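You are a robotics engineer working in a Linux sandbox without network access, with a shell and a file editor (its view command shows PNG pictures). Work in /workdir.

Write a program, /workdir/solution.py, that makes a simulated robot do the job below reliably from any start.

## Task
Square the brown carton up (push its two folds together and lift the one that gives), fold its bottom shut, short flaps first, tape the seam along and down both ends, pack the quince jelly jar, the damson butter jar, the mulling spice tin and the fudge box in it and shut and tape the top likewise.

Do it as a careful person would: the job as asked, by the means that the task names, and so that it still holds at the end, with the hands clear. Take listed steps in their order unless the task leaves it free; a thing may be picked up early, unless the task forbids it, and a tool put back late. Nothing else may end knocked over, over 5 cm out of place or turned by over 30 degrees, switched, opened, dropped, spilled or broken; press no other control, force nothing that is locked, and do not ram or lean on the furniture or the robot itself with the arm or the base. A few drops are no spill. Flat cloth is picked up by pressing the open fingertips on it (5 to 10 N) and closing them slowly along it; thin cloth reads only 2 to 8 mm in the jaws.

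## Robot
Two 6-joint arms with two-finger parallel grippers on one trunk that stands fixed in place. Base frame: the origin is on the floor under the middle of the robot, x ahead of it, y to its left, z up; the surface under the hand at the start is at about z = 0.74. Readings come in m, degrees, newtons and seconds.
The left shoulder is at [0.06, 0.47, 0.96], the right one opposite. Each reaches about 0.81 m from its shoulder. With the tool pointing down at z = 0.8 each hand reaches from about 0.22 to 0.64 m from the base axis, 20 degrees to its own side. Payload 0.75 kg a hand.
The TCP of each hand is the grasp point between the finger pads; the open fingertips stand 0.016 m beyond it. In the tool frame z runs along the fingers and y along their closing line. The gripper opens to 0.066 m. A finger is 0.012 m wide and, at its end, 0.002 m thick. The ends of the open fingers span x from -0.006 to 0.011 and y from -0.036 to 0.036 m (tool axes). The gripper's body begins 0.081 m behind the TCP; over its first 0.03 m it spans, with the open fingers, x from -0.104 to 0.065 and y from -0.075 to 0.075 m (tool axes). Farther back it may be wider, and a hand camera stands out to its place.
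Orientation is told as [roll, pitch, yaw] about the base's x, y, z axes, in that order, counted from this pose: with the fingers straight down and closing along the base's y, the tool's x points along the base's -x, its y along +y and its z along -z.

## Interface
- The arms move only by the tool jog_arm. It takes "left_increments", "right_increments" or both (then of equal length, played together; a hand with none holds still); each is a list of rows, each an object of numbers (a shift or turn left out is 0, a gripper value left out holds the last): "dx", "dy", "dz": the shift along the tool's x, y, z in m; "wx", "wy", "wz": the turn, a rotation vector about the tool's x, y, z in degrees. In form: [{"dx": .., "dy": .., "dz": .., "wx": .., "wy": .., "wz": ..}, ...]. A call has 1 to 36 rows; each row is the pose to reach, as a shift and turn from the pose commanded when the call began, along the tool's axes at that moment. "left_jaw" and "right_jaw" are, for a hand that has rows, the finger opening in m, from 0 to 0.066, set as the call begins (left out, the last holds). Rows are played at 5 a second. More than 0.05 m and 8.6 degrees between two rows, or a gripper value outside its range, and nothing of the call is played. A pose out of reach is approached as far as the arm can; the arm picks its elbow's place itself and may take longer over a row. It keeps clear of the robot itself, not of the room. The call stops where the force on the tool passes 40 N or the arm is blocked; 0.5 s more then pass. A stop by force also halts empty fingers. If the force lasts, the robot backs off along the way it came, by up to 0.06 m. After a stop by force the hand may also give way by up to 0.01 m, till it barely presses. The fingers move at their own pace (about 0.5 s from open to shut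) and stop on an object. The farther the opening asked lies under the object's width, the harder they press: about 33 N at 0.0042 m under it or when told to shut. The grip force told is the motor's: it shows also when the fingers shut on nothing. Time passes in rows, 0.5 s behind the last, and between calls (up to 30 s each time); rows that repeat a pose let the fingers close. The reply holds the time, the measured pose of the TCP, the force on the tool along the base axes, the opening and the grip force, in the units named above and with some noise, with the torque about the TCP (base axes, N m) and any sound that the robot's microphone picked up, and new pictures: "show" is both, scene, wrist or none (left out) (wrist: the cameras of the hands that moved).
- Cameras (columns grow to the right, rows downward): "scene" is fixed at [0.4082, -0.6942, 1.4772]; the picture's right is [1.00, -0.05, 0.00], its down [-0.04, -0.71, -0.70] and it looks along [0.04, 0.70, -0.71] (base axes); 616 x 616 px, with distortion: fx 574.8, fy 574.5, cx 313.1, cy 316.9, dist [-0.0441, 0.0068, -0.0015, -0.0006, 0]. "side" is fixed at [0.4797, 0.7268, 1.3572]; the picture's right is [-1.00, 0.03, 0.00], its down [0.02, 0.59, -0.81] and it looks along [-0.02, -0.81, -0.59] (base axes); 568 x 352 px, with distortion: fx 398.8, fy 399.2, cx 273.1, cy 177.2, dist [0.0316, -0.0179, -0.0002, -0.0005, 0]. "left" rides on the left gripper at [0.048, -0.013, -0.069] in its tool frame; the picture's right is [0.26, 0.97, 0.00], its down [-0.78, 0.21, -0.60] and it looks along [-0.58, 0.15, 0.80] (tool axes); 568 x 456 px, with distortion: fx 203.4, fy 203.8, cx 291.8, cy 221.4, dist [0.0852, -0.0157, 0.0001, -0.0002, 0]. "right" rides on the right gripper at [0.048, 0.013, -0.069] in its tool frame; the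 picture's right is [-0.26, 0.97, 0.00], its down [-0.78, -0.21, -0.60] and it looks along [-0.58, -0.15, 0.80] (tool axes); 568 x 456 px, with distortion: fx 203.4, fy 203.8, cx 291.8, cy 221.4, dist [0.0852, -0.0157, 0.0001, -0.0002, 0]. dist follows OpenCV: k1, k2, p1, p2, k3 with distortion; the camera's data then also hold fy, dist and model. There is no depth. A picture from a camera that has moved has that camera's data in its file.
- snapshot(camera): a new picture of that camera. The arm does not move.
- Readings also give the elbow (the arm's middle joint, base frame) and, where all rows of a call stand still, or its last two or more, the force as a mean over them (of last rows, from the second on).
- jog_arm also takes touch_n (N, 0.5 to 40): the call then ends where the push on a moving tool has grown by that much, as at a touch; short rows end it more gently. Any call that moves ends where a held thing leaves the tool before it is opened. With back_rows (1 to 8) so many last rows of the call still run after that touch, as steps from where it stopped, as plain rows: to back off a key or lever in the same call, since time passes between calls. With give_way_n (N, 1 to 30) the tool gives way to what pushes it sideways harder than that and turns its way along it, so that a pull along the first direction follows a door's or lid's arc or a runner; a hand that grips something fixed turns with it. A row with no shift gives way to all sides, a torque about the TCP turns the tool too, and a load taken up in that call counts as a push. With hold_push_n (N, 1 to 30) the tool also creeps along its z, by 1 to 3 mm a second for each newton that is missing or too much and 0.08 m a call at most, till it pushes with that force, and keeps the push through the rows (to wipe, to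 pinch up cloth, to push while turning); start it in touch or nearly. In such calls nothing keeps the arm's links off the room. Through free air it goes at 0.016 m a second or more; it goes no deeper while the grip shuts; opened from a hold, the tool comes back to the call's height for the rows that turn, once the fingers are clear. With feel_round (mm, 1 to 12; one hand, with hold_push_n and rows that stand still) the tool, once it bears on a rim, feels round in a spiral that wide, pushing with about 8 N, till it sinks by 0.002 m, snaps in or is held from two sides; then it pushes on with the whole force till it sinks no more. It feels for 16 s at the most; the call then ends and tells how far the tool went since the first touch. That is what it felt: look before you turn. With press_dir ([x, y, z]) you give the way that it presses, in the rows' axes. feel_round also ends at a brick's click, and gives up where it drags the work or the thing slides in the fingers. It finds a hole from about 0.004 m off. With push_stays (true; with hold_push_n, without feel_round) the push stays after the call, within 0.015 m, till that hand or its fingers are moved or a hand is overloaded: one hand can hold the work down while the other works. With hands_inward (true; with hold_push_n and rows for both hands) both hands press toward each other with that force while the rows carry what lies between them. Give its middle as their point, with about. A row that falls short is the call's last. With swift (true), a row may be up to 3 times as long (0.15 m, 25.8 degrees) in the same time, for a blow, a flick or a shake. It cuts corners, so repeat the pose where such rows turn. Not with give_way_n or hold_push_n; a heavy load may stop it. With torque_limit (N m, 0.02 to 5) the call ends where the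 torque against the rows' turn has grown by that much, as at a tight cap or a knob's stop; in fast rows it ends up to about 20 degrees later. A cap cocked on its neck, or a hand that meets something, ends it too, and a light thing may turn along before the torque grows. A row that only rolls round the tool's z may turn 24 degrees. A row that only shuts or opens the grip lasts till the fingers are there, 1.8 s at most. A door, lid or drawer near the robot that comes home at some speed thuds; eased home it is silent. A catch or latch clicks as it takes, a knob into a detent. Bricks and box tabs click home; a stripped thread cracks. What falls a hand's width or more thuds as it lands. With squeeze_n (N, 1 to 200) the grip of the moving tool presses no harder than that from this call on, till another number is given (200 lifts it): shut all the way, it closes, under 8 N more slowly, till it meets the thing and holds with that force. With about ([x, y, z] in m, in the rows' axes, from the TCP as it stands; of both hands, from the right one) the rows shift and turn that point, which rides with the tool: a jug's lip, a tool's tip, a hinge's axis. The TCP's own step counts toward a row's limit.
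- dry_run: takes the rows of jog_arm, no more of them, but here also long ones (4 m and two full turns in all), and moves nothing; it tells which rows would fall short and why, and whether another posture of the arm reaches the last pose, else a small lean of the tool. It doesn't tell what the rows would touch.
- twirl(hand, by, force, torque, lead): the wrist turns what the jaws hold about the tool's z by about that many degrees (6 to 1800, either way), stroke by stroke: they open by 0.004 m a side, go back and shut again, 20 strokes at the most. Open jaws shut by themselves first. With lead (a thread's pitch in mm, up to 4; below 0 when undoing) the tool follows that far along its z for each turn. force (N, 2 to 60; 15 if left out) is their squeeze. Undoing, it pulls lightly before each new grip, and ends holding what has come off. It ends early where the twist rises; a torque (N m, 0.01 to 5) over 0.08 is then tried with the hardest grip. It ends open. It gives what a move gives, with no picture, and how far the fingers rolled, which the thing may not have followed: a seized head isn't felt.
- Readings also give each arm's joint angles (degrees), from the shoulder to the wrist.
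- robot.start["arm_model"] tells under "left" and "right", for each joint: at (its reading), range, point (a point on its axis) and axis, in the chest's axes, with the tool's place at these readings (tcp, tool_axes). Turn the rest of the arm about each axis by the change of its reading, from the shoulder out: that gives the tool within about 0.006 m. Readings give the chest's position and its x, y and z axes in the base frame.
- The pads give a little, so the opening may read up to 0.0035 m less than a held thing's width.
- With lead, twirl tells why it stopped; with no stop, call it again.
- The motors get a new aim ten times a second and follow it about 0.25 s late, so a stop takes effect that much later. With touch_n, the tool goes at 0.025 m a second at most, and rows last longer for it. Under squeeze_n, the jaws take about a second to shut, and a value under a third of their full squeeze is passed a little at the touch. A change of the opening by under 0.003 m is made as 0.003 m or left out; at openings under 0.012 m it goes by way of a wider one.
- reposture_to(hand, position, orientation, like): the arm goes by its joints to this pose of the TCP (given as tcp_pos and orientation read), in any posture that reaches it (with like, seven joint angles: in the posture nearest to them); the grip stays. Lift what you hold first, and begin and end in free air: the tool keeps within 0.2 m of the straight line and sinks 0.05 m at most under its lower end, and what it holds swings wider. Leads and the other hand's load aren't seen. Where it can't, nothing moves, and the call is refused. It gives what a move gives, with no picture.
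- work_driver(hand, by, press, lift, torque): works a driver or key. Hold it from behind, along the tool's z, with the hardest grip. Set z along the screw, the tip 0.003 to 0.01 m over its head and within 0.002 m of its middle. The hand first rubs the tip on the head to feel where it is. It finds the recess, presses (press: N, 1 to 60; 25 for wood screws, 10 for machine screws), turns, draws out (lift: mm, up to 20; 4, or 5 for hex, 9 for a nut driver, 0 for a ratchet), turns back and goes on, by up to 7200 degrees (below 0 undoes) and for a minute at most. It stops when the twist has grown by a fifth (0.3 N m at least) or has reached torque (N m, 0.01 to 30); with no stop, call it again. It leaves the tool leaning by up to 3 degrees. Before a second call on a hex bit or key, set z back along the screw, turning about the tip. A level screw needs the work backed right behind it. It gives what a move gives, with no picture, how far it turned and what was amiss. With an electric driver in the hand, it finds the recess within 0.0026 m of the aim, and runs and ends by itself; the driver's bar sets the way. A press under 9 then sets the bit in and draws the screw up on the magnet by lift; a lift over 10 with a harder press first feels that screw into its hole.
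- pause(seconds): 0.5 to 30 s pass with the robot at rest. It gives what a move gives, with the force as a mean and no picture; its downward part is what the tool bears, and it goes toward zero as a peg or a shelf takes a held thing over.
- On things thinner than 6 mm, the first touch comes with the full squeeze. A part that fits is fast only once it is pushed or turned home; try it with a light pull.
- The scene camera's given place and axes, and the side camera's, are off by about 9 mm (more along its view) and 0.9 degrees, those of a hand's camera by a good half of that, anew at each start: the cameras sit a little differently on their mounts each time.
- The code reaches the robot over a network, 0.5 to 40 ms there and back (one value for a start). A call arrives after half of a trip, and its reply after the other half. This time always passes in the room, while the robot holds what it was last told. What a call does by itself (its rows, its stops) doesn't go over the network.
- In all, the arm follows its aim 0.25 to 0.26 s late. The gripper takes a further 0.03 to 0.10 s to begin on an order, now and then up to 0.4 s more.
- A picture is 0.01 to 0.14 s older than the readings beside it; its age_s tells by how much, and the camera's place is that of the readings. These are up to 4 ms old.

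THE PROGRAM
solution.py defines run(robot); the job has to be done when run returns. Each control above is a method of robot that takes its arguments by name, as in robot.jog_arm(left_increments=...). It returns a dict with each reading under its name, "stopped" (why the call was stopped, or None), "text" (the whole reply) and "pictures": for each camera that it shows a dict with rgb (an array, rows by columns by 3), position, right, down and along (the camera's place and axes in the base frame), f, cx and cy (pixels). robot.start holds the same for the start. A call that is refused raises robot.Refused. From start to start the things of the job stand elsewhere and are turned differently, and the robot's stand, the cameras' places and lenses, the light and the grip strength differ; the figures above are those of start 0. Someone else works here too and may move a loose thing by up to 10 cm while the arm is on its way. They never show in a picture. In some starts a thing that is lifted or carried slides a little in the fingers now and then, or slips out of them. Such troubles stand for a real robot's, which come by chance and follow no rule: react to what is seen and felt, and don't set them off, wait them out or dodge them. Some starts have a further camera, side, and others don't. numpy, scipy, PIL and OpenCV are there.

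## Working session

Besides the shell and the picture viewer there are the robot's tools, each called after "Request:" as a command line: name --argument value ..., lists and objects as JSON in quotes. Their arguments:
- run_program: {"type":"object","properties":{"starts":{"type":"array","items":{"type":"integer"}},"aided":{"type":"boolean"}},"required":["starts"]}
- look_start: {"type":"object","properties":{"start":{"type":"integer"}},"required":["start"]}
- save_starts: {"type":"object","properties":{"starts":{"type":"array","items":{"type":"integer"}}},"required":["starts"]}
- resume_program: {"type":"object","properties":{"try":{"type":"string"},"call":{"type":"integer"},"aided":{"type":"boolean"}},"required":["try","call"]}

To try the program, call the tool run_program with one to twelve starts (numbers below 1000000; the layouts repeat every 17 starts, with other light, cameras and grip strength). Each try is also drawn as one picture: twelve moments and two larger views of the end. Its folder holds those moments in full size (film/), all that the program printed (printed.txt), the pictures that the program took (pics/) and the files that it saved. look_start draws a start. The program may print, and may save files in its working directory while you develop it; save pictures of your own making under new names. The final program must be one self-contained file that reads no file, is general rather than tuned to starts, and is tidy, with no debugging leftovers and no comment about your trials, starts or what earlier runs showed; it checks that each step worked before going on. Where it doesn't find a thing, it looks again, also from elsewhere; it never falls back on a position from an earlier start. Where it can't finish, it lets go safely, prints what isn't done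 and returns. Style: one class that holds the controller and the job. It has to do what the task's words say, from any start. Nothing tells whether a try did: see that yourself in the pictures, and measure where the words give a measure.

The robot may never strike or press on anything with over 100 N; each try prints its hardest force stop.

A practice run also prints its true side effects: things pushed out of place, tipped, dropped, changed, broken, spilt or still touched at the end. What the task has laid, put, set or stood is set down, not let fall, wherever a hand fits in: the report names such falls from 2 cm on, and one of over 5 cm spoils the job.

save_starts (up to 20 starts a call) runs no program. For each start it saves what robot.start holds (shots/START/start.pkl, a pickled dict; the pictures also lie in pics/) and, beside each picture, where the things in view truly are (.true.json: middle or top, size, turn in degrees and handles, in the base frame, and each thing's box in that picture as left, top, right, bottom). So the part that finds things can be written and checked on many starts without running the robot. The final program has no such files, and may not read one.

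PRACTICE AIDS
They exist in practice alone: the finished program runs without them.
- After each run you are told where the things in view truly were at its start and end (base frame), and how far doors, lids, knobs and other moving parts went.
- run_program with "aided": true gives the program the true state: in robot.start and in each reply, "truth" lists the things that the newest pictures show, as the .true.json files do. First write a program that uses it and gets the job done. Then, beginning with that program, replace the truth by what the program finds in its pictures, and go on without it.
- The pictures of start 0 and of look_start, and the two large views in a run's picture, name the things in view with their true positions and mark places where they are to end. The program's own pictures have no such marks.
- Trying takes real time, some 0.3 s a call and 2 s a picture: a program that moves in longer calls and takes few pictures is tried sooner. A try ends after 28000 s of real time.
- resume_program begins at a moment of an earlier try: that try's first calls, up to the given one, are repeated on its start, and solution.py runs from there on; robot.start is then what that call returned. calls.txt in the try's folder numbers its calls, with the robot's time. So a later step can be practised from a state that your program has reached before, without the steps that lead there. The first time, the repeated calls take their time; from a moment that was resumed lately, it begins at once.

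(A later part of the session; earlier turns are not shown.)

```bash
cd /workdir/src; sed -n 1,300p d_job.py
```

```text
    # ---------------------------------------------------------------- places on the carton

    def flat(self, along, across, height):
        """A point by the lying carton: along its tube and to the left of the panel that lies on the table."""
        return vec(*self.centre, 0) + rot_z(self.turn) @ vec(along, across, height)

    def at(self, a, b, h):
        return vec(*self.centre, self.rim) + rot_z(self.turn) @ vec(a, b, h)

    def on_flap(self, side, angle, radius, along=0.0):
        """A point on the outside of a flap that is folded in by the angle."""
        hinge, drop = (0.108, 0.004) if side in (FAR, NEAR) else (0.0735, 0.0)
        return self.at(*rot_z(90 * side) @ vec(hinge - radius * sin(angle) + 0.002 * cos(angle), along,
                                               radius * cos(angle) + 0.002 * sin(angle) - drop))

    def lookout(self, hand):
        """A pose clear of the work from which the hand's camera sees the standing carton."""
        side = 1 if hand == 'left' else -1
        axes = aim(-55 * side, 42)
        return vec(*self.centre, self.rim) - 0.27 * axes[:, 2], axes

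    # ---------------------------------------------------------------- the job

    def retry(self, action, *hands, tries=3):
        """Runs an action; after trouble the hands let go and rise, and it begins again."""
        for _ in range(tries - 1):
            try:
                return action()
            except RuntimeError as trouble:
                print('again, as', trouble)
                for hand in hands:
                    self.release(hand, OPEN, squeeze_n=200)
                self.move(**{hand: raised(self.pose(hand), 0.08) for hand in hands})
        return action()

    def survey(self):
        self.move(left=(vec(0.34, 0.14, 1.04), aim(0, 14)), right=(vec(0.34, -0.4, 1.04), aim(0, 14)), swing=True)
        for hand in HANDS:
            self.repose(hand, self.goal[hand])
        self.find_flat_carton()
        self.move(left=(self.flat(-0.04, 0.3, 1.02), aim(0, 20)), right=(self.flat(-0.02, -0.38, 1.02), aim(0, 20)))
        self.find_goods()
        self.find_gun()
        ahead = self.centre[0]
        self.bottom_place = vec(max(0.36, ahead - 0.085), -0.108), -22
        self.turning_x = max(0.335, ahead - 0.1)
        self.top_place = vec(max(0.385, ahead - 0.08), -0.13), -33

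    def room_to_goods(self):
        return min((place - self.centre) @ rot_z(self.turn)[:2, 1] for place, _ in self.goods.values()) - 0.113

    def centre_carton(self):
        """Drags the flat carton to where both hands have room beside it."""
        least = 0.14 + 0.263 - (self.centre - self.gun[0][:2]) @ rot_z(self.turn)[:2, 1]
        most = self.room_to_goods() - 0.2
        way = vec(np.clip(0.42 - self.centre[0], -0.05, 0.025),
                  np.clip(-0.14 - self.centre[1], least, most) if least < most else (least + most) / 2, 0)
        if np.linalg.norm(way) < 0.015:
            return
        point, axes = self.flat(0, -0.075, TABLE + 0.012), aim(self.turn + 90, 15)
        self.move(right=(point + vec(0, 0, 0.08), axes), right_jaw=OPEN, swing=True)
        self.move(right=(point + vec(0, 0, 0.014), axes))
        self.feel({'right': vec(0, 0, -0.004)}, 10)
        self.move(right=[raised(self.goal['right'], -0.003),
                         (self.goal['right'][0] + way * (1.1 + 0.008 / np.linalg.norm(way)) - vec(0, 0, 0.003), axes)], step=0.01)
        self.move(right=(self.goal['right'][0] + vec(0, -0.1, 0.2), axes))
        self.see_lying_carton()

    def square_up(self):
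        self.centre_carton()
        for heights in ((0.0015, 0.001), (0.0003, 0.002), (0.003, 0.0), (0.001, -0.001), (0.002, 0.003)):
            if self.push_folds(*heights):
                self.raise_walls()
            self.move(left=raised(self.goal['left'], 0.1), right=raised(self.goal['right'], 0.1))
            self.move(left=(self.flat(-0.06, 0.15, 1.04), aim(self.turn - 60, 30)), swing=True,
                      right=(self.flat(-0.1, -0.22, 1.04), aim(self.turn + 50, 30)))
            self.see_lying_carton()
            if self.opening > 40:
                return
        raise RuntimeError('the carton does not open')

    def push_folds(self, left_height, right_height):
        """Pokes both folds at the height of their creases and lifts the right one; tells whether it gave."""
        _, inward, up = rot_z(self.turn).T
        left_axes, right_axes = aim(self.turn - 85, 35, -90), aim(self.turn + 90, 29)

        def beside(height):
            return {'left': (self.flat(-0.025, 0.126, TABLE + height), left_axes),
                    'right': (self.flat(-0.025, -0.131 - 2 * HALF_WIDE * cos(self.opening), TABLE + height + 0.005), right_axes)}

        self.move(**beside(0.08), left_jaw=0.0, right_jaw=0.0, swing=True)
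        self.see_lying_carton(close=True)
        self.move(**beside(0.016))
        if not self.feel({hand: -0.004 * up for hand in HANDS}, 14):
            raise RuntimeError('the table is not where it was seen')
        left, right = (self.pose(hand)[0] for hand in HANDS)
        right = right + right_height * up + max(0, 2 * HALF_WIDE * sin(self.opening) - 0.01) * up
        self.move(left=(left + left_height * up, left_axes), right=(right, right_axes))
        self.move(left=(left + left_height * up - 0.018 * inward, left_axes), right=(right + 0.012 * inward, right_axes), step=0.01)
        for _ in range(12):
            self.move(right=(self.goal['right'][0] + 0.006 * inward, right_axes))
            press = -self.lag('right') @ inward
            slid = (self.pose('right')[0] - right) @ inward > 0.03 + press
            if slid or press > (0.022 if self.opening < 8 else 0.005) or np.linalg.norm(self.reading['right_wrist_force']) > 30:
                break
        if slid:
            self.move(right=(self.goal['right'][0] - 0.03 * inward, right_axes))
            return False
        if self.opening >= 8:
            return True
        start, span = self.goal['right'][0], np.linalg.norm(self.pose('left')[0] - self.pose('right')[0])
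        arc = [(start + 0.35 * (sin(angle) * up + (1 - cos(angle)) * inward), right_axes) for angle in sweep(0, 12, 1)]
        self.move(right=arc)
        if np.linalg.norm(self.pose('left')[0] - self.pose('right')[0]) < span - 0.007:
            return True
        self.move(right=arc[::-2] + [(start - 0.04 * inward, right_axes)])
        self.move(left=(left + 0.005 * up, left_axes))
        return False

    def raise_walls(self):
        """Swings the right fold over the left hand's fingertips, bending the creases past square."""
        turn, (_, inward, up) = self.turn, rot_z(self.turn).T
        stop, fold = self.goal['left'][0], self.pose('right')[0] - 0.006 * self.pose('right')[1][:, 0]
        start = np.degrees(np.arcsin((fold[2] - self.pose('left')[0][2]) / (2 * HALF_WIDE)))
        hinge = fold + 0.152 * (cos(start) * inward - sin(start) * up)
        away = np.clip(0.225 - self.room_to_goods(), 0, 0.06)

        def shift(angle):
            return -away * np.clip((angle - 70) / 12, 0, 1) * inward

        def right_pose(angle):
            axes = aim(turn + 90, np.interp(angle, (30, 70), (29, 22)))
            radius = np.interp(angle, (30, 50, 90), (0.144, 0.147, 0.147))
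            return hinge + shift(angle) + radius * (sin(angle) * up - cos(angle) * inward) + 0.006 * axes[:, 0], axes

        def left_pose(angle):
            height = np.interp(angle, (30, 70, 86, 102), (0, 0.003, 0.01, 0.028))
            out = np.interp(angle, (30, 60, 86, 102, 126), (0, 0.004, 0.004, 0.013, 0.026))
            return (stop + shift(angle) + height * up + out * inward,
                    aim(turn - 85, np.interp(angle, (78, 102), (35, 62)), np.interp(angle, (70, 86), (-90, 0))))

        for angles in (sweep(start, 70, 4)[1:], sweep(70, 86, 1.05)[1:], sweep(86, 116, 3.5)[1:]):
            self.move(right=[right_pose(angle) for angle in angles], left=[left_pose(angle) for angle in angles])
        for angle in (122, 127, 131, 135, 139):
            self.move(right=right_pose(angle), left=left_pose(angle))
            if self.lag('right') @ inward < -0.007:
                break
        angles = sweep(angle - 10, 60)
        back = [(right_pose(angle)[0] + shift(90) - shift(angle), right_pose(90)[1]) for angle in angles]
        self.move(right=back + [(back[-1][0] - 0.04 * inward, back[-1][1])], left=[left_pose(max(angle, 110)) for angle in angles])

    def stand_up(self):
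        """Pinches the upper wall, stands the tube bottom up and shears it square."""
        def roof(along, tilt, height=0.0):
            return (self.flat(along, -2 * HALF_WIDE * cos(self.opening) + 0.01,
                              TABLE + 0.005 + 2 * HALF_WIDE * sin(self.opening) + height), aim(self.turn, tilt, -90))

        self.move(right=roof(-0.15, 50, 0.1), right_jaw=OPEN, swing=True)
        self.see_lying_carton(close=True)
        self.move(right=roof(-0.145, 56, 0.012))
        self.move(right=[roof(-0.1, 60, 0.012), roof(-0.06, 70, 0.012), roof(-0.033, 85, 0.008)], step=0.016)
        self.take('right', 'carton', 0.001, 0.008)
        self.move(right=raised(self.goal['right'], 0.98 - self.goal['right'][0][2]))
        pitched = self.turn + 90
        self.centre, self.turn = self.bottom_place
        self.rim = RIM_UPSIDE_DOWN

        def hanging(azimuth, height):
            return self.at(0, 0, height) + rot_z(azimuth) @ vec(0, -HALF_WIDE, 0), aim(azimuth, 0)

        self.move(right=[(vec(0.45, -0.17, 0.99), aim(pitched, 0)), hanging(pitched + 25, 0.05), hanging(180 + self.turn, 0.028)],
                  left=[(self.at(-0.2, 0.14, 0.15), aim(self.turn - 15, 35)), (self.at(-0.22, -0.01, 0.13), aim(self.turn, 50))],
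                  swing=True)
        self.move(right=hanging(180 + self.turn, -0.003), step=0.006, squeeze_n=6)
        self.feel({'right': vec(0, 0, -0.005)}, 10)
        self.move(right=raised(self.pose('right'), -0.004), squeeze_n=200)
        self.see_standing_carton()
        axes = aim(self.turn, 50)
        self.centre = self.at(HALF_WIDE * sin(self.skew), 0, 0)[:2]
        self.move(left=[(self.at(-0.2, -0.035, 0.07), axes), (self.at(-0.19, -0.035, 0.015), axes),
                        (self.at(-0.15, -0.035, 0.015), axes)], left_jaw=0.0)
        self.move(left=(self.at(-0.092, -0.035, 0.015), axes), step=0.012)
        self.move(left=(self.at(-0.135, -0.035, 0.015), axes), step=0.006)
        self.move(left=[(self.at(-0.16, -0.035, 0.015), axes), (self.at(-0.19, -0.02, 0.08), axes)], left_jaw=0.04)
        self.release('right', 0.05)
        axes = aim(180 + self.turn, 0)
        self.move(right=[(self.at(0, 0.07, 0.04), lean(self.turn + 90, 8, axes)),
                         (self.at(0, 0.06, 0.1), lean(self.turn + 90, 18, axes)),
                         (self.at(0.02, 0, 0.14), lean(self.turn + 90, 15, aim(self.turn + 130, 0)))])

    def shut_flaps(self):
        self.see_standing_carton()
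        self.fold_short_flaps()
        self.twist_left_flap()
        self.fold_right_flap()
        self.hold_seam()

    def fold_short_flaps(self):
        """Folds both at once, so that the carton stays put, and leaves the right hand's open fingers on them."""
        right_axes, left_axes = aim(self.turn, 0, -90), aim(self.turn, 50)

        def far(angle):
            point = self.on_flap(FAR, angle, np.interp(angle, (50, 103), (0.06, FLAP)), -0.018)
            return point - rot_z(self.turn) @ vec(0.035, 0, 0), right_axes

        def near(angle):
            return self.on_flap(NEAR, angle, 0.045, 0.004), left_axes

        self.move(right=(self.at(0.088, -0.018, 0.11), lean(self.turn + 90, 5, right_axes)), right_jaw=OPEN,
                  left=(self.at(-0.16, 0, 0.08), left_axes), left_jaw=0.04, swing=True)
        self.move(right=far(-15), left=near(-20))
        angles = sweep(-5, 103)
        self.move(right=[far(angle) for angle in angles] + [(self.at(-0.002, -0.018, -0.028), right_axes)],
                  left=[near(angle) for angle in angles])
        self.move(left=(self.at(-0.17, 0, 0.06), left_axes))

    def pinch(self, angle, back=0.0, height=0.0):
        """The left hand's pose on the near end of the left flap; at a low rim it dips, to clear the robot's stand."""
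        dip = 10 * np.clip(angle / 60, 0, 1) * (self.rim == RIM_UPRIGHT) * (1 + 8 * back)
        return (self.on_flap(LEFT, angle, 0.054, 0.086 + back) + vec(0, 0, height + back * sin(dip)),
                lean(self.turn, -dip, from_rotvec(rot_z(self.turn)[:, 0] * angle) @ aim(self.turn, 80)))

    def twist_left_flap(self):
        """Turns it by a pinch, which does not push the carton away, till it keeps the short flaps down."""
        start = self.flaps[LEFT]
        self.move(left=self.pinch(start, 0.085, 0.01), left_jaw=0.05, swing=True)
        self.see_standing_carton(close=True)
        start = self.flaps[LEFT]
        self.move(left=[self.pinch(start, 0.06), self.pinch(start)])
        self.take('left', 'left flap', 0.001, 0.008)
        self.move(left=[self.pinch(angle, 0, -0.005) for angle in sweep(start, 72, 6)])

    def fold_right_flap(self):
        """Pushes it over against the left hand's pinch, and then holds it near the far end."""
        axes = aim(max(self.turn + 90, 68), 55)

        def push(angle):
            if angle < -30:
                return self.at(-0.04, -np.interp(angle, (-60, -30), (0.17, 0.105)), np.interp(angle, (-60, -30), (0.0, 0.03))), axes
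            return self.on_flap(RIGHT, angle, np.interp(angle, (-30, 30, 90), (0.05, 0.056, 0.046)), -0.04), axes

        start = max(self.flaps[RIGHT] - 30, -60)
        self.move(right=(self.at(0.0, -0.035, 0.11), lean(self.turn + 90, 15, aim(self.turn, 0, -90))))
        self.move(right=[(self.at(-0.02, -0.15, 0.11), aim(max(self.turn + 90, 72), 35)),
                         (push(start)[0] + rot_z(self.turn) @ vec(0, -0.02, 0), axes)])
        self.see_standing_carton(close=True)
        self.move(right=[push(angle) for angle in sweep(start, 95)])
        self.move(right=[(self.at(0.045, -0.032, -0.004), axes), (self.at(0.045, -0.032, -0.012), axes)], right_jaw=0.03)

    def hold_seam(self):
        """Presses both long flaps down with the left hand's open fingers, one on each."""
        axes = aim(self.turn, 50)

        def push(angle):
            finger = self.on_flap(LEFT, angle, np.interp(angle, (50, 90), (0.055, 0.04)), 0.02)
            return finger - rot_z(self.turn) @ vec(0, 0.034, 0), axes

        self.held['left'] = None
        self.move(left=self.pinch(55), left_jaw=0.014, hold=1)
        self.move(left=[self.pinch(45, 0.07), self.pinch(30, 0.09, 0.05)])
        self.move(left=(self.at(-0.13, 0.03, 0.11), axes), left_jaw=OPEN, swing=True)
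        self.see_standing_carton(close=True)
        start = self.flaps[LEFT] - 15
        self.move(left=[raised(push(start), 0.04)] + [push(angle) for angle in sweep(start, 90)]
                  + [(self.at(-0.02, 0, -0.035), axes)], step=0.02)
        self.move(right=(self.at(0.05, -0.07, 0.07), self.goal['right'][1]))
        self.move(right=self.lookout('right'), swing=True)
        self.see_standing_carton(close=True)

    # ---------------------------------------------------------------- taping

    def gun_grip(self, droop, height=0.0):
        """The right hand's pose on the gun at its resting place, the handle lifted so that the head droops."""
        middle, yaw = self.gun
        head = vec(0.15, 0, -0.025)
        point = middle + rot_z(yaw) @ (head + rot_y(droop) @ (GUN_GRIP - head))
        return point + vec(0, 0, height - TCP_TO_TIP), aim(yaw, 0, 180)

    def gun_pose(self, a, h, tilt, b=0.0):
        """The right hand's pose for the roller's middle at a, b, h, the handle tilted toward the near end."""
        offset, tilt_error, side_error = self.gun_error
        gun = rot_z(self.turn) @ rot_x(-side_error) @ rot_y(tilt_error - tilt) @ np.array([[0, 1, 0], [0, 0, -1], [-1, 0, 0]])
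        axes = gun @ rot_y(-GUN_DROOP) @ TOOL_DOWN @ rot_z(180)
        return self.at(*(vec(a, b, h) - offset)) + gun @ (GUN_GRIP - GUN_ROLLER) + TCP_TO_TIP * axes[:, 2], axes

    def suit_gun_to_wrist(self):
        """The wrist has a dead sector; there the jaws turn the gun by a few degrees as they shut."""
        middle, yaw = self.gun
        grip = middle + rot_z(yaw) @ GUN_GRIP
        toward = np.degrees(np.arctan2(grip[1] - SHOULDER['right'][1], grip[0] - SHOULDER['right'][0]))
        if abs(yaw - toward) < 10:
            yaw = toward + (10 if yaw - toward > -3 else -10)
        self.gun = grip - rot_z(yaw) @ GUN_GRIP, yaw

    def take_gun(self):
        self.suit_gun_to_wrist()
        self.move(right=self.gun_grip(0, 0.16), right_jaw=OPEN, swing=True)
        self.find_gun()
        self.suit_gun_to_wrist()
```

```bash
cd /workdir/src; sed -n 300,700p d_job.py
```

```text
        self.suit_gun_to_wrist()
        self.move(right=self.gun_grip(0, 0.07), swing=True)
        self.move(right=[self.gun_grip(0, 0.04), self.gun_grip(0)], step=0.018)
        self.take('right', 'tape gun', 0.015, 0.035, hold=4, squeeze_n=10)
        self.move(right=[self.gun_grip(droop) for droop in sweep(4, GUN_DROOP, 4)])
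        self.grip('right', 0.0, squeeze_n=200)
        self.gun_lifted = True
        self.move(right=self.gun_grip(GUN_DROOP, 0.07))
        self.gun_error = vec(0, -0.005, -0.01), 0.0, 0.0

    def put_gun_back(self):
        self.move(right=self.gun_grip(GUN_DROOP, 0.09), swing=True)
        self.gun_lifted = False
        self.move(right=[self.gun_grip(GUN_DROOP, 0.02)] + [self.gun_grip(droop) for droop in sweep(GUN_DROOP, 0, 5)],
                  step=0.02)
        self.release('right', OPEN)
        self.move(right=self.gun_grip(0, 0.18))
        self.find_gun()

    def fetch_gun(self):
        self.retry(self.take_gun, 'right')
        self.move(right=[self.gun_pose(0.13, 0.06, 14, -0.14), self.gun_pose(0.143, 0.045, 14)], swing=True)
        for _ in range(2):
            self.see_roller(0.143, 0.045, 14)
            self.move(right=self.gun_pose(0.143, 0.045, 14))

    def lay_tape(self):
        """One stroke up the far wall, along the seam and down the near wall, where the blade cuts it."""
        gun = self.gun_pose
        self.move(right=gun(0.143, -0.055, 14), step=0.02)
        self.move(right=gun(0.097, -0.055, 14), step=0.01)
        self.move(right=[gun(0.097, -0.005, 12), gun(0.1, 0.012, 10), gun(0.095, 0.014, 10), gun(0.085, 0, 10),
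                         gun(0.05, -0.004, 10)], step=0.008)
        self.see_roller(0.05, 0.015, 10, pressed=True)
        axes = aim(self.turn - 70, 55)
        self.move(left=(self.at(-0.04, 0, 0.05), aim(self.turn, 50)))
        self.move(left=[(self.at(-0.08, 0.07, 0.06), aim(self.turn - 30, 30)), (self.at(0, 0.06, 0.04), axes)], swing=True)
        self.move(left=[(self.at(0, 0.052, 0.004), axes), (self.at(-0.003, 0.063, -0.028), axes)], left_jaw=0.04, step=0.018)
        self.move(right=gun(-0.02, -0.008, 10), step=0.012)
        self.move(right=gun(-0.1, -0.008, 12), step=0.012)
        press = self.lag('right')[2]
        for a in np.arange(-0.112, -0.16, -0.008):
            self.move(right=gun(a, -0.008, 14))
            if self.lag('right')[2] < press - 0.005:
                break
        self.move(right=[gun(-0.122, -0.009, 30), gun(-0.106, -0.008, 48), gun(-0.101, -0.012, 66), gun(-0.101, -0.06, 68)],
                  step=0.006)
        self.move(right=gun(-0.103, -0.06, 52))
        self.move(right=gun(-0.112, -0.06, 42))
        self.move(right=gun(-0.16, -0.04, 35), step=0.012)
        self.move(right=[gun(-0.16, 0.07, 35), gun(-0.02, 0.08, 15, -0.17)],
                  left=[raised(self.goal['left'], 0.09), self.lookout('left')])
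        self.see_tape()

    # ---------------------------------------------------------------- turning over and packing

    def clamp(self, hand, gap, h, pitch, spin, roll=0.0):
        """The pose of a hand at a long wall, `gap` off it, rolled about the line between the hands."""
        side = 1 if hand == 'left' else -1
        axes = from_rotvec(rot_z(self.turn)[:, 1] * roll) @ aim(self.turn - 90 * side, 90 - pitch, spin)
        return self.at(0, side * (0.0785 + gap), h), axes

    def both(self, poses_of):
        return {hand: poses_of(hand) for hand in HANDS}

    def squeeze(self, lag):
        """Steps the hands toward each other till they are held off by the lag; gives their goals' gap to the walls."""
        across = rot_z(self.turn)[:, 1]
        for _ in range(10):
            self.move(left=(self.goal['left'][0] - 0.004 * across, self.goal['left'][1]),
                      right=(self.goal['right'][0] + 0.004 * across, self.goal['right'][1]))
            held_off = (self.lag('left') - self.lag('right')) @ across
            if held_off > lag or (held_off > lag / 2 and -across @ self.reading['right_wrist_force'] > 11):
                return (self.goal['left'][0] - self.goal['right'][0]) @ across / 2 - 0.0785
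        raise RuntimeError('the carton is not between the hands')

    def carry(self, place, turn, poses_of, parts):
        """Moves the carton between the hands to a place; poses_of(hand, part of the way) tells how they hold it."""
        centre, start, poses = self.centre, self.turn, {hand: [] for hand in HANDS}
        for part in np.linspace(0, 1, parts + 1)[1:]:
            self.centre, self.turn = centre + (place - centre) * part, start + (turn - start) * part
            for hand in HANDS:
                poses[hand].append(poses_of(hand, part))
        self.move(**poses)

    def turn_over(self):
        self.move(right=self.lookout('right'), swing=True)
        self.see_standing_carton()
        self.slide_to_lane()
        self.roll_over()
        self.move(left=(self.at(0, 0.25, 0.16), aim(-90, 35)), swing=True)

    def slide_to_lane(self):
        """Slides the carton to where level hands keep clear of the goods and the gun, and turns it straight."""
        self.move(**self.both(lambda hand: self.clamp(hand, 0.05, 0.04, 45, 180)), left_jaw=OPEN, right_jaw=OPEN, swing=True)
        self.see_standing_carton(close=True)
        self.move(**self.both(lambda hand: [self.clamp(hand, gap, -0.045, 40, 180) for gap in (0.03, 0.008)]))
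        gap = self.squeeze(0.006)
        least, most = self.gun[0][1] + 0.33, self.nearest_goods() - 0.34
        lane = np.clip(self.centre[1], least, most) if least < most else (least + most) / 2
        self.carry(self.centre, 0, lambda hand, part: self.clamp(hand, gap, -0.045, 40, 180), 5)
        lane = max(lane, 0.22 - np.sqrt(0.585 ** 2 - (self.centre[0] - SHOULDER['left'][0]) ** 2))
        self.carry(vec(self.centre[0], lane), 0, lambda hand, part: self.clamp(hand, gap, -0.045, 40 - 15 * part ** 2, 180), 8)
        self.move(**self.both(lambda hand: self.clamp(hand, 0.014, -0.045, 25, 180)))

    def roll_over(self):
        """Only the pads grip card, so the hands lie almost level while they clamp the carton and roll it."""
        def pose(hand, h, pitch, roll=0.0):
            return self.clamp(hand, gap, h, pitch, 180, 6 - roll)

        self.see_standing_carton(close=True)
        gap, h = 0.007, -0.055
        self.move(**self.both(lambda hand: pose(hand, h, 10)), left_jaw=0.04, right_jaw=0.04)
        gap = self.squeeze(0.016)
        top, low = 0.94 - self.rim, TABLE + 0.003 - h - self.rim
        self.carry(vec(self.turning_x, self.centre[1]), 0,
                   lambda hand, part: pose(hand, h + (top - h) * part ** 0.6, 10 - 5 * part), 8)
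        self.carry(self.centre, 0, lambda hand, part: pose(hand, top, 5 - 10 * part, 180 * part), 32)
        self.carry(self.centre, 0, lambda hand, part: pose(hand, top + (low - top) * part, -5 - 9 * part, 180), 12)
        self.rim, gap = RIM_UPRIGHT, 0.004
        self.move(**self.both(lambda hand: pose(hand, -0.035, -25, 180)), step=0.008)
        self.move(**self.both(lambda hand: [self.clamp(hand, 0.035, -0.02, 40, 0), self.clamp(hand, 0.08, 0.1, 50, 0)]),
                  left_jaw=OPEN, right_jaw=OPEN)
        self.see_standing_carton(close=True)

    def spread_flaps(self):
        """Bends both long flaps outward at once, to make room for the hand."""
        def inside(hand, angle, height=0.0):
            side = 1 if hand == 'left' else -1
            axes = lean(self.turn - 90 * side, np.interp(angle, (0, 60), (24, 4)), aim(self.turn, 0))
            return self.on_flap(LEFT if side > 0 else RIGHT, -angle, 0.052) + vec(0, 0, height) + 0.033 * side * axes[:, 1], axes

        self.shift_sideways(-0.142, 1)
        self.move(**self.both(lambda hand: inside(hand, -15, 0.06)), left_jaw=OPEN, right_jaw=OPEN, swing=True)
        self.see_standing_carton(close=True)
        self.move(**self.both(lambda hand: [inside(hand, -15, 0.06), inside(hand, -15)]
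                              + [inside(hand, angle) for angle in sweep(0, 112, 8)]))
        self.move(**self.both(lambda hand: [inside(hand, 80), inside(hand, 50, 0.02), inside(hand, 40, 0.09)]))
        self.move(left=(self.at(0, 0.22, 0.2), aim(-90, 25)), right=self.clamp('right', 0.1, 0.12, 45, 0), swing=True)
        self.see_standing_carton()

    def shift_sideways(self, least, most):
        """Pushes the upright carton left, or hooks it right, with the right hand's open fingers at its right wall."""
        if least <= self.centre[1] <= most:
            return
        pushing = self.centre[1] < least
        way_in = ((0.1, 0.02, 35), (0.075, -0.02, 30), (0.012, -0.045, 27)) if pushing else ((-0.03, 0.06, 70), (-0.03, -0.022, 75))
        self.move(right=[self.clamp('right', *pose, 0) for pose in way_in], right_jaw=OPEN)
        self.turn, self.centre = 0, vec(self.centre[0], least + 0.008 if pushing else most - 0.008)
        self.move(right=self.clamp('right', 0 if pushing else -0.004, *way_in[-1][1:], 0), step=0.014)
        self.move(right=[self.clamp('right', *pose, 0) for pose in way_in[::-1] + ((0.1, 0.12, 45),)])
        self.see_standing_carton()

    def nearest_goods(self):
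        return min(place[1] for place, _ in self.goods.values())

    def grasp_pose(self, name, azimuth, tilt, height=0.0):
        return vec(*self.goods[name][0], BOARD + GOODS[name][1] - GRIP_DEPTH[name] + height), aim(azimuth, tilt)

    def pick(self, name, tilt):
        azimuth = self.choose_azimuth(name, tilt)
        self.shift_sideways(-1, self.goods[name][0][1] - 0.21)
        self.move(left=self.grasp_pose(name, azimuth, tilt, 0.13), left_jaw=OPEN, swing=True)
        self.find_goods()
        self.move(left=self.grasp_pose(name, azimuth, tilt, 0.06))
        self.find_goods()
        self.move(left=[self.grasp_pose(name, azimuth, tilt, 0.04), self.grasp_pose(name, azimuth, tilt)], step=0.015)
        self.take('left', name, 0.036, 0.06, hold=4, squeeze_n=12 if name == 'fudge box' else 200)
        self.move(left=self.grasp_pose(name, azimuth, tilt, 0.2 - GOODS[name][1]))

    def choose_azimuth(self, name, tilt):
        place, yaw = self.goods[name]
        toward = np.degrees(np.arctan2(*(place - SHOULDER['left'][:2])[::-1]))
        others = [other[0] - place for key, other in self.goods.items() if key != name]
        if name == 'fudge box':
            options = [yaw - 90, yaw + 90]
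        elif others:
            nearest = min(others, key=np.linalg.norm)
            options = np.degrees(np.arctan2(nearest[1], nearest[0])) + np.arange(45, 360, 90)
        else:
            options = [toward]
        return min(options, key=lambda azimuth: abs((azimuth - toward + 180) % 360 - 180))

    def place(self, name, a, b, azimuth, tilt, tip=0.0):
        def pose(a, b, lift):
            axes = lean(self.turn, tip * np.clip((0.14 - lift) / 0.05, 0, 1), aim(self.turn + azimuth, tilt))
            height = FLOOR - self.rim + GOODS[name][1] - GRIP_DEPTH[name] + 0.026 * sin(tip) + lift
            return self.at(a, b, height), lean(self.turn - 90, np.interp(lift, (0.02, 0.1), (0, 10)), axes)

        lane = SHOULDER['left'][1] - np.sqrt(0.595 ** 2 - (self.centre[0] - 0.06) ** 2)
        self.shift_sideways(lane - 0.008, lane + 0.012)
        self.move(left=pose(0, 0.14, 0.165), swing=True)
        self.see_standing_carton()
        self.move(left=[pose(a * 0.3, 0.06, 0.145), pose(a * 0.6, b * 0.4 + 0.01, 0.105), pose(a, b, 0.05)], step=0.02)
        self.move(left=pose(a, b, 0.004), step=0.012)
        self.release('left', 0.063)
        self.move(left=[pose(a, b, 0.05), pose(a * 0.6, b * 0.4 + 0.01, 0.105), pose(a * 0.3, 0.06, 0.145), pose(0, 0.14, 0.165)])
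        self.see_standing_carton()
        del self.goods[name]

    def pack_fudge(self):
        self.retry(lambda: self.pick('fudge box', 11), 'left')
        self.place('fudge box', 0.055, -0.018, -90, 11, 22)

    def pack_tin(self):
        self.retry(lambda: self.pick('spice tin', 15), 'left')
        self.place('spice tin', -0.005, -0.035, -90, 15)

    def pack_quince(self):
        self.retry(lambda: self.pick('quince jar', 3), 'left')
        self.place('quince jar', -0.005, 0.032, -90, 3)

    def pack_damson(self):
        self.retry(lambda: self.pick('damson jar', 10), 'left')
        self.place('damson jar', -0.066, 0.0, -180, 10)

    def slide_to_top_place(self):
        """Tows the carton by the inside of its far right corner to where its top can be taped; it turns as it trails."""
        def corner(inset, h):
            return self.at(0.102 - inset, inset - 0.068, h), aim(self.turn + 20, 18, -20)

        self.move(right=corner(0.025, 0.09), right_jaw=0.0, left=(self.at(-0.03, 0.22, 0.18), aim(-70, 35)), swing=True)
        self.see_standing_carton(close=True)
        self.move(right=[corner(0.02, 0.04), corner(0.015, -0.025), corner(0, -0.025)])
        self.centre, self.turn = self.top_place
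        self.move(right=corner(-0.004, -0.025), step=0.012)
        self.move(right=[corner(0.015, -0.025), corner(0.025, 0.1)])
        self.raise_long_flaps()

    def raise_long_flaps(self):
        axes = {'left': aim(-100, 60), 'right': aim(80, 60)}

        def beside(hand, gap, h):
            return self.clamp(hand, gap, h, 0, 0)[0], axes[hand]

        def push(hand, angle):
            return self.on_flap(LEFT if hand == 'left' else RIGHT, angle, 0.06), axes[hand]

        self.move(**self.both(lambda hand: beside(hand, 0.1, 0.11)), left_jaw=0.02, right_jaw=0.02, swing=True)
        self.see_standing_carton(close=True)
        self.move(**self.both(lambda hand: [beside(hand, 0.1, 0.008)] + [push(hand, angle) for angle in sweep(-68, 48)]))
        self.move(**self.both(lambda hand: [push(hand, 10), beside(hand, 0.05, 0.12)]))

    def finish(self):
        self.move(right=self.lookout('right'), swing=True)
        self.see_tape()

    def steps(self):
        taping = [('fetch the tape gun', self.fetch_gun), ('lay the tape', self.lay_tape), ('put the gun back', self.put_gun_back)]
        return [('find the things', self.survey), ('square the carton up', self.square_up),
                ('stand it bottom up', self.stand_up), ('fold the bottom shut', self.shut_flaps), *taping,
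                ('turn it over', self.turn_over),
                ('spread the top flaps', self.spread_flaps), ('pack the fudge box', self.pack_fudge),
                ('pack the tin', self.pack_tin), ('pack the quince jar', self.pack_quince),
                ('pack the damson jar', self.pack_damson), ('slide the carton', self.slide_to_top_place),
                ('fold the top shut', self.shut_flaps), *taping, ('finish', self.finish)]


GRIP_DEPTH = {'fudge box': 0.014, 'spice tin': 0.014, 'quince jar': 0.018, 'damson jar': 0.018}
```

```bash
cd /workdir/src; cat w_dev.py; cat fake2.py; cat /workdir/dev/lg.sh
```

```text
# ======================================================================== development wrapper
import glob, os, pickle, time, traceback


def rpy_of(axes):
    return Rotation.from_matrix(axes @ TOOL_DOWN).as_euler('xyz', degrees=True)


def true_standing(T):
    c = T['brown carton']; A = (c['yaw'] + 90) % 180 - 90; P = {'front': np.array(c['centre'][:2])}
    for k in ('left', 'right', 'back'):
        for n, f in ((k + ' wall', 'centre'), (k + ' bottom flap', 'pivot'), (k + ' top flap', 'pivot')):
            if n in T: P[k] = np.array(T[n][f][:2]); break
    if 'back' in P: m = (P['front'] + P['back']) / 2
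    elif 'left' in P and 'right' in P: m = (P['left'] + P['right']) / 2
    else: m = np.array(T['inside']['top'][:2])
    d = rot_z(-A)[:2, :2] @ (P['front'] - m); skew = np.degrees(np.arctan(d[0] / d[1]))
    flaps = {}
    for n, t in T.items():
        if 'flap' in n and t['pivot'][2] > c['centre'][2]:
            d = rot_z(-A)[:2, :2] @ (np.array(t['pivot'][:2]) - m)
            flaps[(FAR if d[0] > 0 else NEAR) if n.split()[0] in ('left', 'right') else (LEFT if d[1] > 0 else RIGHT)] = t['now']
    return m, A, skew, flaps


def true_opening(T):
    return T['left wall']['now'] if 'left wall' in T else T['right wall']['now'] if 'right wall' in T else 180 - T['back wall']['now'] if 'back wall' in T else np.nan


def true_roller(T, centre, turn, rim):
    t = T.get('red tape gun')
    if not t or 'handles' not in t: return None
    M = rot_z(turn); d = M.T @ (vec(*t['handles'][0]) - vec(*t['centre'])); c = M.T @ (vec(*t['centre']) - vec(*centre, rim))
    lam = np.degrees(np.arctan2(-d[0], d[2]) - np.arctan2(.0165, .093)); side = t['tilt'] - 90
    z = -.1415 * cos(lam) - .05 * sin(lam)
    return c + vec(.1415 * sin(lam) - .05 * cos(lam), -z * sin(side), z * cos(side)), lam, side


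TRUE_NAME = {'fudge box': 'fudge box', 'spice tin': 'mulling spice tin', 'quince jar': 'quince jelly jar', 'damson jar': 'damson butter jar'}


class Logged(CartonPacker):
    KEEP = ('robot', 'out', 'log', 'reading', 'began', 'looks', 'T')

    def __init__(self, robot):
        self.n = 0; self.out = open('out.txt', 'w'); self.log = []; self.looks = []; self.began = time.time(); self.T = {}; self.first = 0
        self.note_truth(robot.start)
        super().__init__(robot)
        if robot.start['time'] > 0:
            key = self.key(robot.start)
            best = (1e9,)
            for f in sorted(glob.glob('/workdir/runs/*/states.pkl'))[::-1]:
                for k, v in pickle.load(open(f, 'rb')).items():
                    d = np.abs(np.subtract(k, key)); d = max(d[0] * 0.002, d[1:].max())
                    if d < best[0]: best = (d, f, v)
            if best[0] > 0.006: raise SystemExit('no state for ' + str(key))
            self.__dict__.update(best[2]); self.say('resumed', best[:2], self.first)

    @staticmethod
    def key(r): return (round(r['time'], 1), *r['left_tcp_pos'], *r['right_tcp_pos'])

    def say(self, *a): print(*a, file=self.out, flush=True)

    def note_truth(self, reply):
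        if 'truth' in reply: self.T = {t['name'].replace('brown carton ', ''): t for t in reply['truth']}

    def truth_text(self):
        T, o = self.T, ''
        if 'brown carton' in T:
            c = T['brown carton']
            if 60 < c['tilt'] < 120:
                try:
                    m, A, sk, fl = true_standing(T)
                    o += f"S({m[0]*1000:.0f},{m[1]*1000:.0f},{c['centre'][2]*1000:.0f}) A{A:.0f} t{c['tilt']} sk{sk:.0f} " + ' '.join('FLNR'[k] + f'{v:.0f}' for k, v in sorted(fl.items()))
                except Exception: o += 'S?'
            else: o += f"C({c['centre'][0]*1000:.0f},{c['centre'][1]*1000:.0f},{c['centre'][2]*1000:.0f}) y{c['yaw']:.0f} t{c['tilt']} th{true_opening(T):.0f}"
        return o

    def call(self, control, **arguments):
        reply = super().call(control, **arguments); self.n += 1; self.note_truth(reply)
        self.log.append(dict(n=self.n, control=control, L={k: v for k, v in reply.items() if k != 'pictures'}))
        if control == 'jog_arm': self.pending = [h for h in HANDS if h + '_increments' in arguments]
        return reply

    def move(self, *a, **k):
        import sys
        f = sys._getframe(1)
        while f.f_code.co_name in ('move', 'grip', 'feel', 'take', 'release', 'after_stop', 'carry', 'drag'): f = f.f_back
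        n = len(self.sounds)
        try: super().move(*a, **k)
        finally:
            L = self.reading; s = f"[{self.n}] {f.f_code.co_name}:{f.f_lineno} t={L['time']} {self.truth_text()}"
            for h in HANDS:
                if k.get(h) is not None: s += f" |{h[0]} e={np.round(self.lag(h)*1000).astype(int)} F={np.round(L[h+'_wrist_force']).astype(int)} w={L[h+'_grip_width']*1000:.0f}"
            if self.sounds[n:]: s += ' HEARD ' + ','.join(self.sounds[n:])
            if L.get('stopped'): s += ' STOP ' + L['stopped'][:90]
            self.say(s + self.extra())
            self.log[-1]['goal'] = dict(self.goal); self.log[-1]['at'] = (f.f_code.co_name, f.f_lineno)

    def extra(self):
        s = ''
        if getattr(self, 'gun_error', None) is not None and self.T.get('red tape gun', {}).get('tilt', 0) > 65:
            r = true_roller(self.T, self.centre, self.turn, self.rim)
            if r: s += f" roller{np.round(r[0]*1000).astype(int)} l{r[1]:.0f} s{r[2]}"
        elif self.T.get('red tape gun', {}).get('tilt', 0) > 1: t = self.T['red tape gun']; s += f" G{t['centre']} y{t['yaw']} t{t['tilt']}"
        for k, n in TRUE_NAME.items():
            t = self.T.get(n)
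            if t and (t['foot_top_z'][0] > .7495 or t['tilt'] > 1): s += f" {k[:3]}{np.round(np.array(t['centre'])*1000).astype(int)}t{t['tilt']}"
        return s

    def work(self):
        S = {}; steps = self.steps()
        try:
            for i in range(self.first, min(len(steps), LAST + 1)):
                self.first = i
                if self.n:
                    S[self.key(self.reading)] = pickle.loads(pickle.dumps({k: v for k, v in self.__dict__.items() if k not in self.KEEP}))
                    pickle.dump(S, open('states.pkl', 'wb'))
                self.say(f'=== {i} {steps[i][0]} call={self.n} t={self.reading["time"]} W={time.time()-self.began:.0f}')
                steps[i][1]()
            self.say('=== END', self.reading['time'])
        except Exception:
            self.say('=== FAILED', traceback.format_exc()[-900:])
            if 'Fake' in str(self.robot): raise
            for c in self.robot.start['pictures']: self.call('snapshot', camera=c)
        finally:
            pickle.dump(self.log, open('log.pkl', 'wb')); pickle.dump(self.looks, open('looks.pkl', 'wb'))


class Aided(Logged):
    """Perception by the true state; takes the pictures for later work on the eyes."""

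    def shoot(self, tag, *cams):
        import sys
        f = sys._getframe(2); T = {}; pics = {}
        for c in cams:
            if c == 'side' and not self.has_side: continue
            r = self.call('snapshot', camera=c); T.update(self.T)
            p = r['pictures'][c]; pics[c] = {k: v for k, v in p.items() if k != 'rgb'}
            if 'rgb' in p: pics[c]['sum'] = int(p['rgb'].sum())
        self.T = T
        self.looks.append(dict(tag=tag, at=(f.f_code.co_name, f.f_lineno), step=self.first, n=self.n, T=T, pics=pics, L={k: v for k, v in self.reading.items() if k not in ('pictures', 'truth')},
                               goal=dict(self.goal), sense=dict(self.sense), belief={k: pickle.loads(pickle.dumps(getattr(self, k, None))) for k in ('centre', 'turn', 'rim', 'opening', 'flaps', 'skew', 'goods', 'gun')}))
        return T

    def init_sight(self):
        super().init_sight(); self.has_side = 'side' in self.robot.start['pictures']; self.packed = set()

    def find_flat_carton(self): self.see_lying_carton()

    def see_lying_carton(self, close=False):
        T = self.shoot('lying', 'left', 'right', 'side', 'scene'); c = T['brown carton']
        self.centre, self.turn, self.opening = np.array(c['centre'][:2]), c['yaw'] + 90, true_opening(T)

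    def see_standing_carton(self, close=False):
        T = self.shoot('standing', 'left', 'right', 'side', 'scene')
        self.centre, self.turn, self.skew, flaps = true_standing(T)
        for k, v in flaps.items(): self.flaps[k] = v
        self.say('   see', self.truth_text(), self.inside_text())

    def inside_text(self):
        s = ''
        for k, n in TRUE_NAME.items():
            t = self.T.get(n)
            if t:
                d = rot_z(-self.turn) @ (vec(*t['centre']) - vec(*self.centre, FLOOR))
                if abs(d[0]) < .12 and abs(d[1]) < .08: s += f" {k[:3]}{np.round(d*1000).astype(int)}t{t['tilt']}"
        return s

    def find_goods(self):
        T = self.shoot('goods', 'left', 'scene')
        for k, n in TRUE_NAME.items():
            if n in T and (k in self.goods or self.first == 0): self.goods[k] = (np.array(T[n]['centre'][:2]), T[n]['yaw'])

    def find_gun(self):
        T = self.shoot('gun', 'right', 'scene')
        if 'red tape gun' in T: t = T['red tape gun']; self.gun = (np.array(t['centre']), t['yaw']); self.say('   gun', t['centre'], t['yaw'], t['tilt'])

    def see_roller(self, a, h, tilt, pressed=False):
        T = self.shoot('roller', 'left', 'right', 'side', 'scene'); r = true_roller(T, self.centre, self.turn, self.rim)
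        if r is None or 'Fake' in str(self.robot): return
        off, dl, ds = self.gun_error
        if pressed: self.gun_error = off + vec(0, r[0][1], 0), dl, ds + r[2]
        else:
            (p, R), (g, G) = self.pose('right'), self.goal['right']
            slack = rot_z(-self.turn) @ (p + R @ G.T @ (self.at(a, 0, h) - g) - self.at(a, 0, h))
            self.gun_error = off + r[0] - vec(a, 0, h) - slack, dl + r[1] - tilt, ds + r[2]
        self.say('   gun_error', np.round(self.gun_error[0] * 1000), np.round(self.gun_error[1:]))

    def see_tape(self): self.shoot('tape', 'left', 'right', 'side', 'scene')


LAST = 99


def run(robot):
    Aided(robot).work()
"offline reach and clearance check of solution.py with an ideal robot"
import sys,os,json,pickle,importlib.util,numpy as np
sys.path.insert(0,'/workdir/dev'); import geo
from scipy.spatial import cKDTree
sp=importlib.util.spec_from_file_location('sol','/workdir/solution.py'); S=importlib.util.module_from_spec(sp); sp.loader.exec_module(S)
from scipy.spatial.transform import Rotation as Rot
np.set_printoptions(precision=3,suppress=True,linewidth=200)
GUN={0:(.543,-.572,-13),1:(.472,-.578,21),4:(.427,-.459,17)}
try: GUN.update({int(k):v for k,v in json.load(open('/workdir/src/guns.json')).items()})
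except FileNotFoundError: pass
class Fake:
    def __init__(s,k):
        s.start=pickle.load(open(f'/workdir/shots/{k}/start.pkl','rb'))
    def snapshot(s,camera): return {'pictures':{camera:{}}}
class Job(getattr(S,"Exp",S.Aided)):
    def setup(s,k):
        s.k=k; s.warn={}; T={}
        for c in ('scene','side','left','right'):
            try:
                for t in json.load(open(f'/workdir/shots/{k}/pics/000_{c}.true.json'))['things']: T[t['name']]=t
            except FileNotFoundError: pass
        s.T0=T; s.w={h:.066 for h in S.HANDS}; s.t=0; s.cx=T['brown carton']['centre'][0]; s.opened=False
    def flag(s,what,v):
        f=sys._getframe(1)
        while f.f_code.co_name in ('move','carry','drag','grip','feel','commands','flag','plan','<dictcomp>'): f=f.f_back
        key=(s.first,f.f_code.co_name,f.f_lineno,what); s.warn[key]=min(s.warn.get(key,1e9),round(v))
    def pose(s,h):
        if not hasattr(s,'goal'): return s.read_pose(h)
        return (s.goal[h][0]+[0,.012,0],s.goal[h][1]) if h=='right' and s.first==1 and s.goal[h][0][2]>.8 else s.goal[h]
    def lag(s,h): return np.array([0,0,-.01*(s.first in (5,16) and (S.rot_z(-s.turn)@(s.goal[h][0]-s.at(0,0,0)))[0]<-.16)])
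    def width(s,h): return {2:.003,3:.003,8:.003,14:.003,4:.022,15:.022}.get(s.first,.052)
    def feel(s,steps,tries):
        n=1
        s.move(**{h:(s.goal[h][0]+(2 if s.first==1 else 4)*d,s.goal[h][1]) for h,d in steps.items()}); s.t+=2.5; return True
    def squeeze(s,lag): s.t+=3; return -.01
    def call(s,control,**a):
        s.n+=1; s.log.append({})
        if control=='jog_arm':
            for h in S.HANDS:
                if h+'_jaw' in a: s.w[h]=a[h+'_jaw']
                if h+'_increments' in a:
                    r=np.array([[0]*6]+[list(x.values()) for x in a[h+'_increments']]); n=len(r)-1
                    assert np.linalg.norm(np.diff(r[:,:3],axis=0),axis=1).max()<.05,'row too long '+str(np.linalg.norm(np.diff(r[:,:3],axis=0),axis=1))+str(s.joints[h])
                    R=Rot.from_rotvec(r[:,3:],degrees=True); assert np.degrees((R[:-1].inv()*R[1:]).magnitude()).max()<8.6,'row turns too far'
            s.t+=n*.2+.55
        if control=='reposture_to': s.t+=2.5
        s.reading['time']=round(s.t,1); return {}
    def reach(s,h,pose,near):
        q=S.inverse(h,pose,near)
        if q is None:
            import lib0
            raise RuntimeError(f'{h} {pose[0]} z{pose[1][:,2]} q={lib0.ik(h,pose[0]-.016*pose[1][:,2],pose[1],near)}')
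        return q
    def commands(s,h,path):
        r=super().commands(h,path); Q=np.array([s.joints[h]]+[c[1] for c in r]); s.cur=getattr(s,'cur',{}); s.cur[h]=path
        if s.first:
            m=np.abs(np.diff(Q,axis=0)).max()
            if m>15: s.flag(h+' fast joint',-m)
        m=np.minimum(Q-S.JOINT_RANGE[:,0],S.JOINT_RANGE[:,1]-Q)
        if m.min()<6: s.flag(h+f' limit q{m.min(0).argmin()+1}',m.min())
        if Q[:,2].min()<24: s.flag(h+' stretched',Q[:,2].min())
        if np.abs(Q[:,4]).min()<12: s.flag(h+' wrist straight',np.abs(Q[:,4]).min())
        G=geo.hand(s.w[h])-[0,0,.016]; body=G[G[:,2]<-.05]
        for p,R in path:
            P=p+body@R.T
            d=P[:,2].min()-.74
            if d<.015: s.flag(h+' table',d*1000)
            d=np.hypot(np.maximum(P[:,0]-.18,0),np.maximum(P[:,2]-.833,0)).min()
            if d<.02: s.flag(h+' platform',d*1000)
            m=(np.abs(P[:,1]-s.T0['brown carton']['centre'][1]-.05)<.28)&(P[:,2]<1.05)
            d=((s.cx+.17-P[m,0])*.906+(P[m,2]-.74)*.42).min() if m.any() else 1
            if d<.02: s.flag(h+' leaflet',d*1000)
            P=p+G@R.T
            if s.gun is not None and s.first not in (4,5,6,15,16,17):
                U=(P-s.gun[0])@S.rot_z(s.gun[1])
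                d=min(np.linalg.norm(np.maximum(np.abs(U-c)-e,0),axis=1).min() for c,e in (([-.085,-.0165,-.005],[.07,.02,.02]),([.065,0,0],[.088,.062,.029])))
                if d<.015: s.flag(h+' gun',d*1000)
            for n,(c,y) in s.goods.items():
                if s.first>=9 and n==list(S.GOODS)[s.first-9 if s.first<13 else 0]: continue
                d=np.hypot(np.maximum(np.linalg.norm(P[:,:2]-c,axis=1)-(.036 if n[0]=='f' else .027),0),np.maximum(P[:,2]-.748-S.GOODS[n][1],0)).min()
                if d<.012: s.flag(h+' '+n,d*1000)
        return r
    def move(s,*a,**k):
        s.cur={}; old=dict(s.goal); S.CartonPacker.move(s,*a,**k)
        n=max(len(v) for v in s.cur.values()); P={h:s.cur.get(h,[old[h]]*n) for h in S.HANDS}
        for i in range(n):
            C=[P[h][i][0]+(geo.hand(s.w[h])-[0,0,.016])@P[h][i][1].T for h in S.HANDS]
            d=cKDTree(C[0]).query(C[1])[0].min()
            if d<.03: s.flag('hands',d*1000)
    def see_lying_carton(s,close=False):
        who=sys._getframe(1).f_code.co_name
        if s.first==0: s.centre,s.turn=np.array(s.T0['brown carton']['centre'][:2]),0
        if who=='centre_carton': s.centre=s.centre+sys._getframe(1).f_locals['way'][:2]
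        if who=='square_up': s.opened=True
        s.opening=48 if s.opened else 2
    def see_standing_carton(s,close=False):
        if s.first==7: s.flaps[:]=0
        if s.first==9: s.flaps[1]=-52
        if s.first==14 and sys._getframe(1).f_code.co_name=='shut_flaps': s.flaps[:]=0
        if s.first in (3,14) and sys._getframe(1).f_code.co_name=='hold_seam': s.flaps[1]=30
    def find_goods(s):
        if s.first==0: s.goods={k:(np.array(s.T0[n]['centre'][:2]),s.T0[n]['yaw']) for k,n in S.TRUE_NAME.items()}
    def find_gun(s):
        c=s.T0['brown carton']['centre']; g=GUN.get(s.k,(c[0]+.06,max(c[1]-.43,-.62),5)); s.gun=(np.array([g[0],g[1],.769]),g[2])
    def see_roller(s,*a,**k): pass
    def see_tape(s):
        if s.first==5: s.centre=s.at(float(os.environ.get('DA',.035)),0,0)[:2]
    def shoot(s,*a): return {}
os.makedirs('/tmp/fk',exist_ok=True); os.chdir('/tmp/fk'); W={}
for k in map(int,sys.argv[1:] or range(17)):
    j=Job(Fake(k)); j.setup(k)
    try: j.work(); print(k,'ok',round(j.t),end='; ')
    except Exception as e:
        import traceback; tb=[f for f in traceback.extract_tb(e.__traceback__) if f.name not in ('move','commands','reach','work','swinging_path','<module>','call')]
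        print(k,'FAIL step',j.first,e,[(f.name,f.lineno) for f in tb])
    for key,v in j.warn.items(): W.setdefault(key,[]).append((k,v))
print()
for key in sorted(W):
    v=W[key]; print(*key,':',' '.join(f'{a}:{b}' for a,b in v) if len(v)<6 else f'{len(v)} layouts, worst {min(v,key=lambda x:x[1])}')
#!/bin/bash
# lg.sh run-glob step [pattern]: the log from that step on
for d in /workdir/runs/$1; do echo "# $(basename $d)"; sed -n "/^=== $2 /,\$p" $d/out.txt | grep -E "${3:-.}" | grep -v -E '^ +(\^|~|self\.|File|try|steps|paths|return|raise)' | sed -E 's/ S\(/(/; s/fold_//; s/_flaps//; s/ t=[0-9.]+//; s/\[ +/[/g; s/  +/ /g; s/-0 /0 /g' | cut -c1-${W:-190}; done
```

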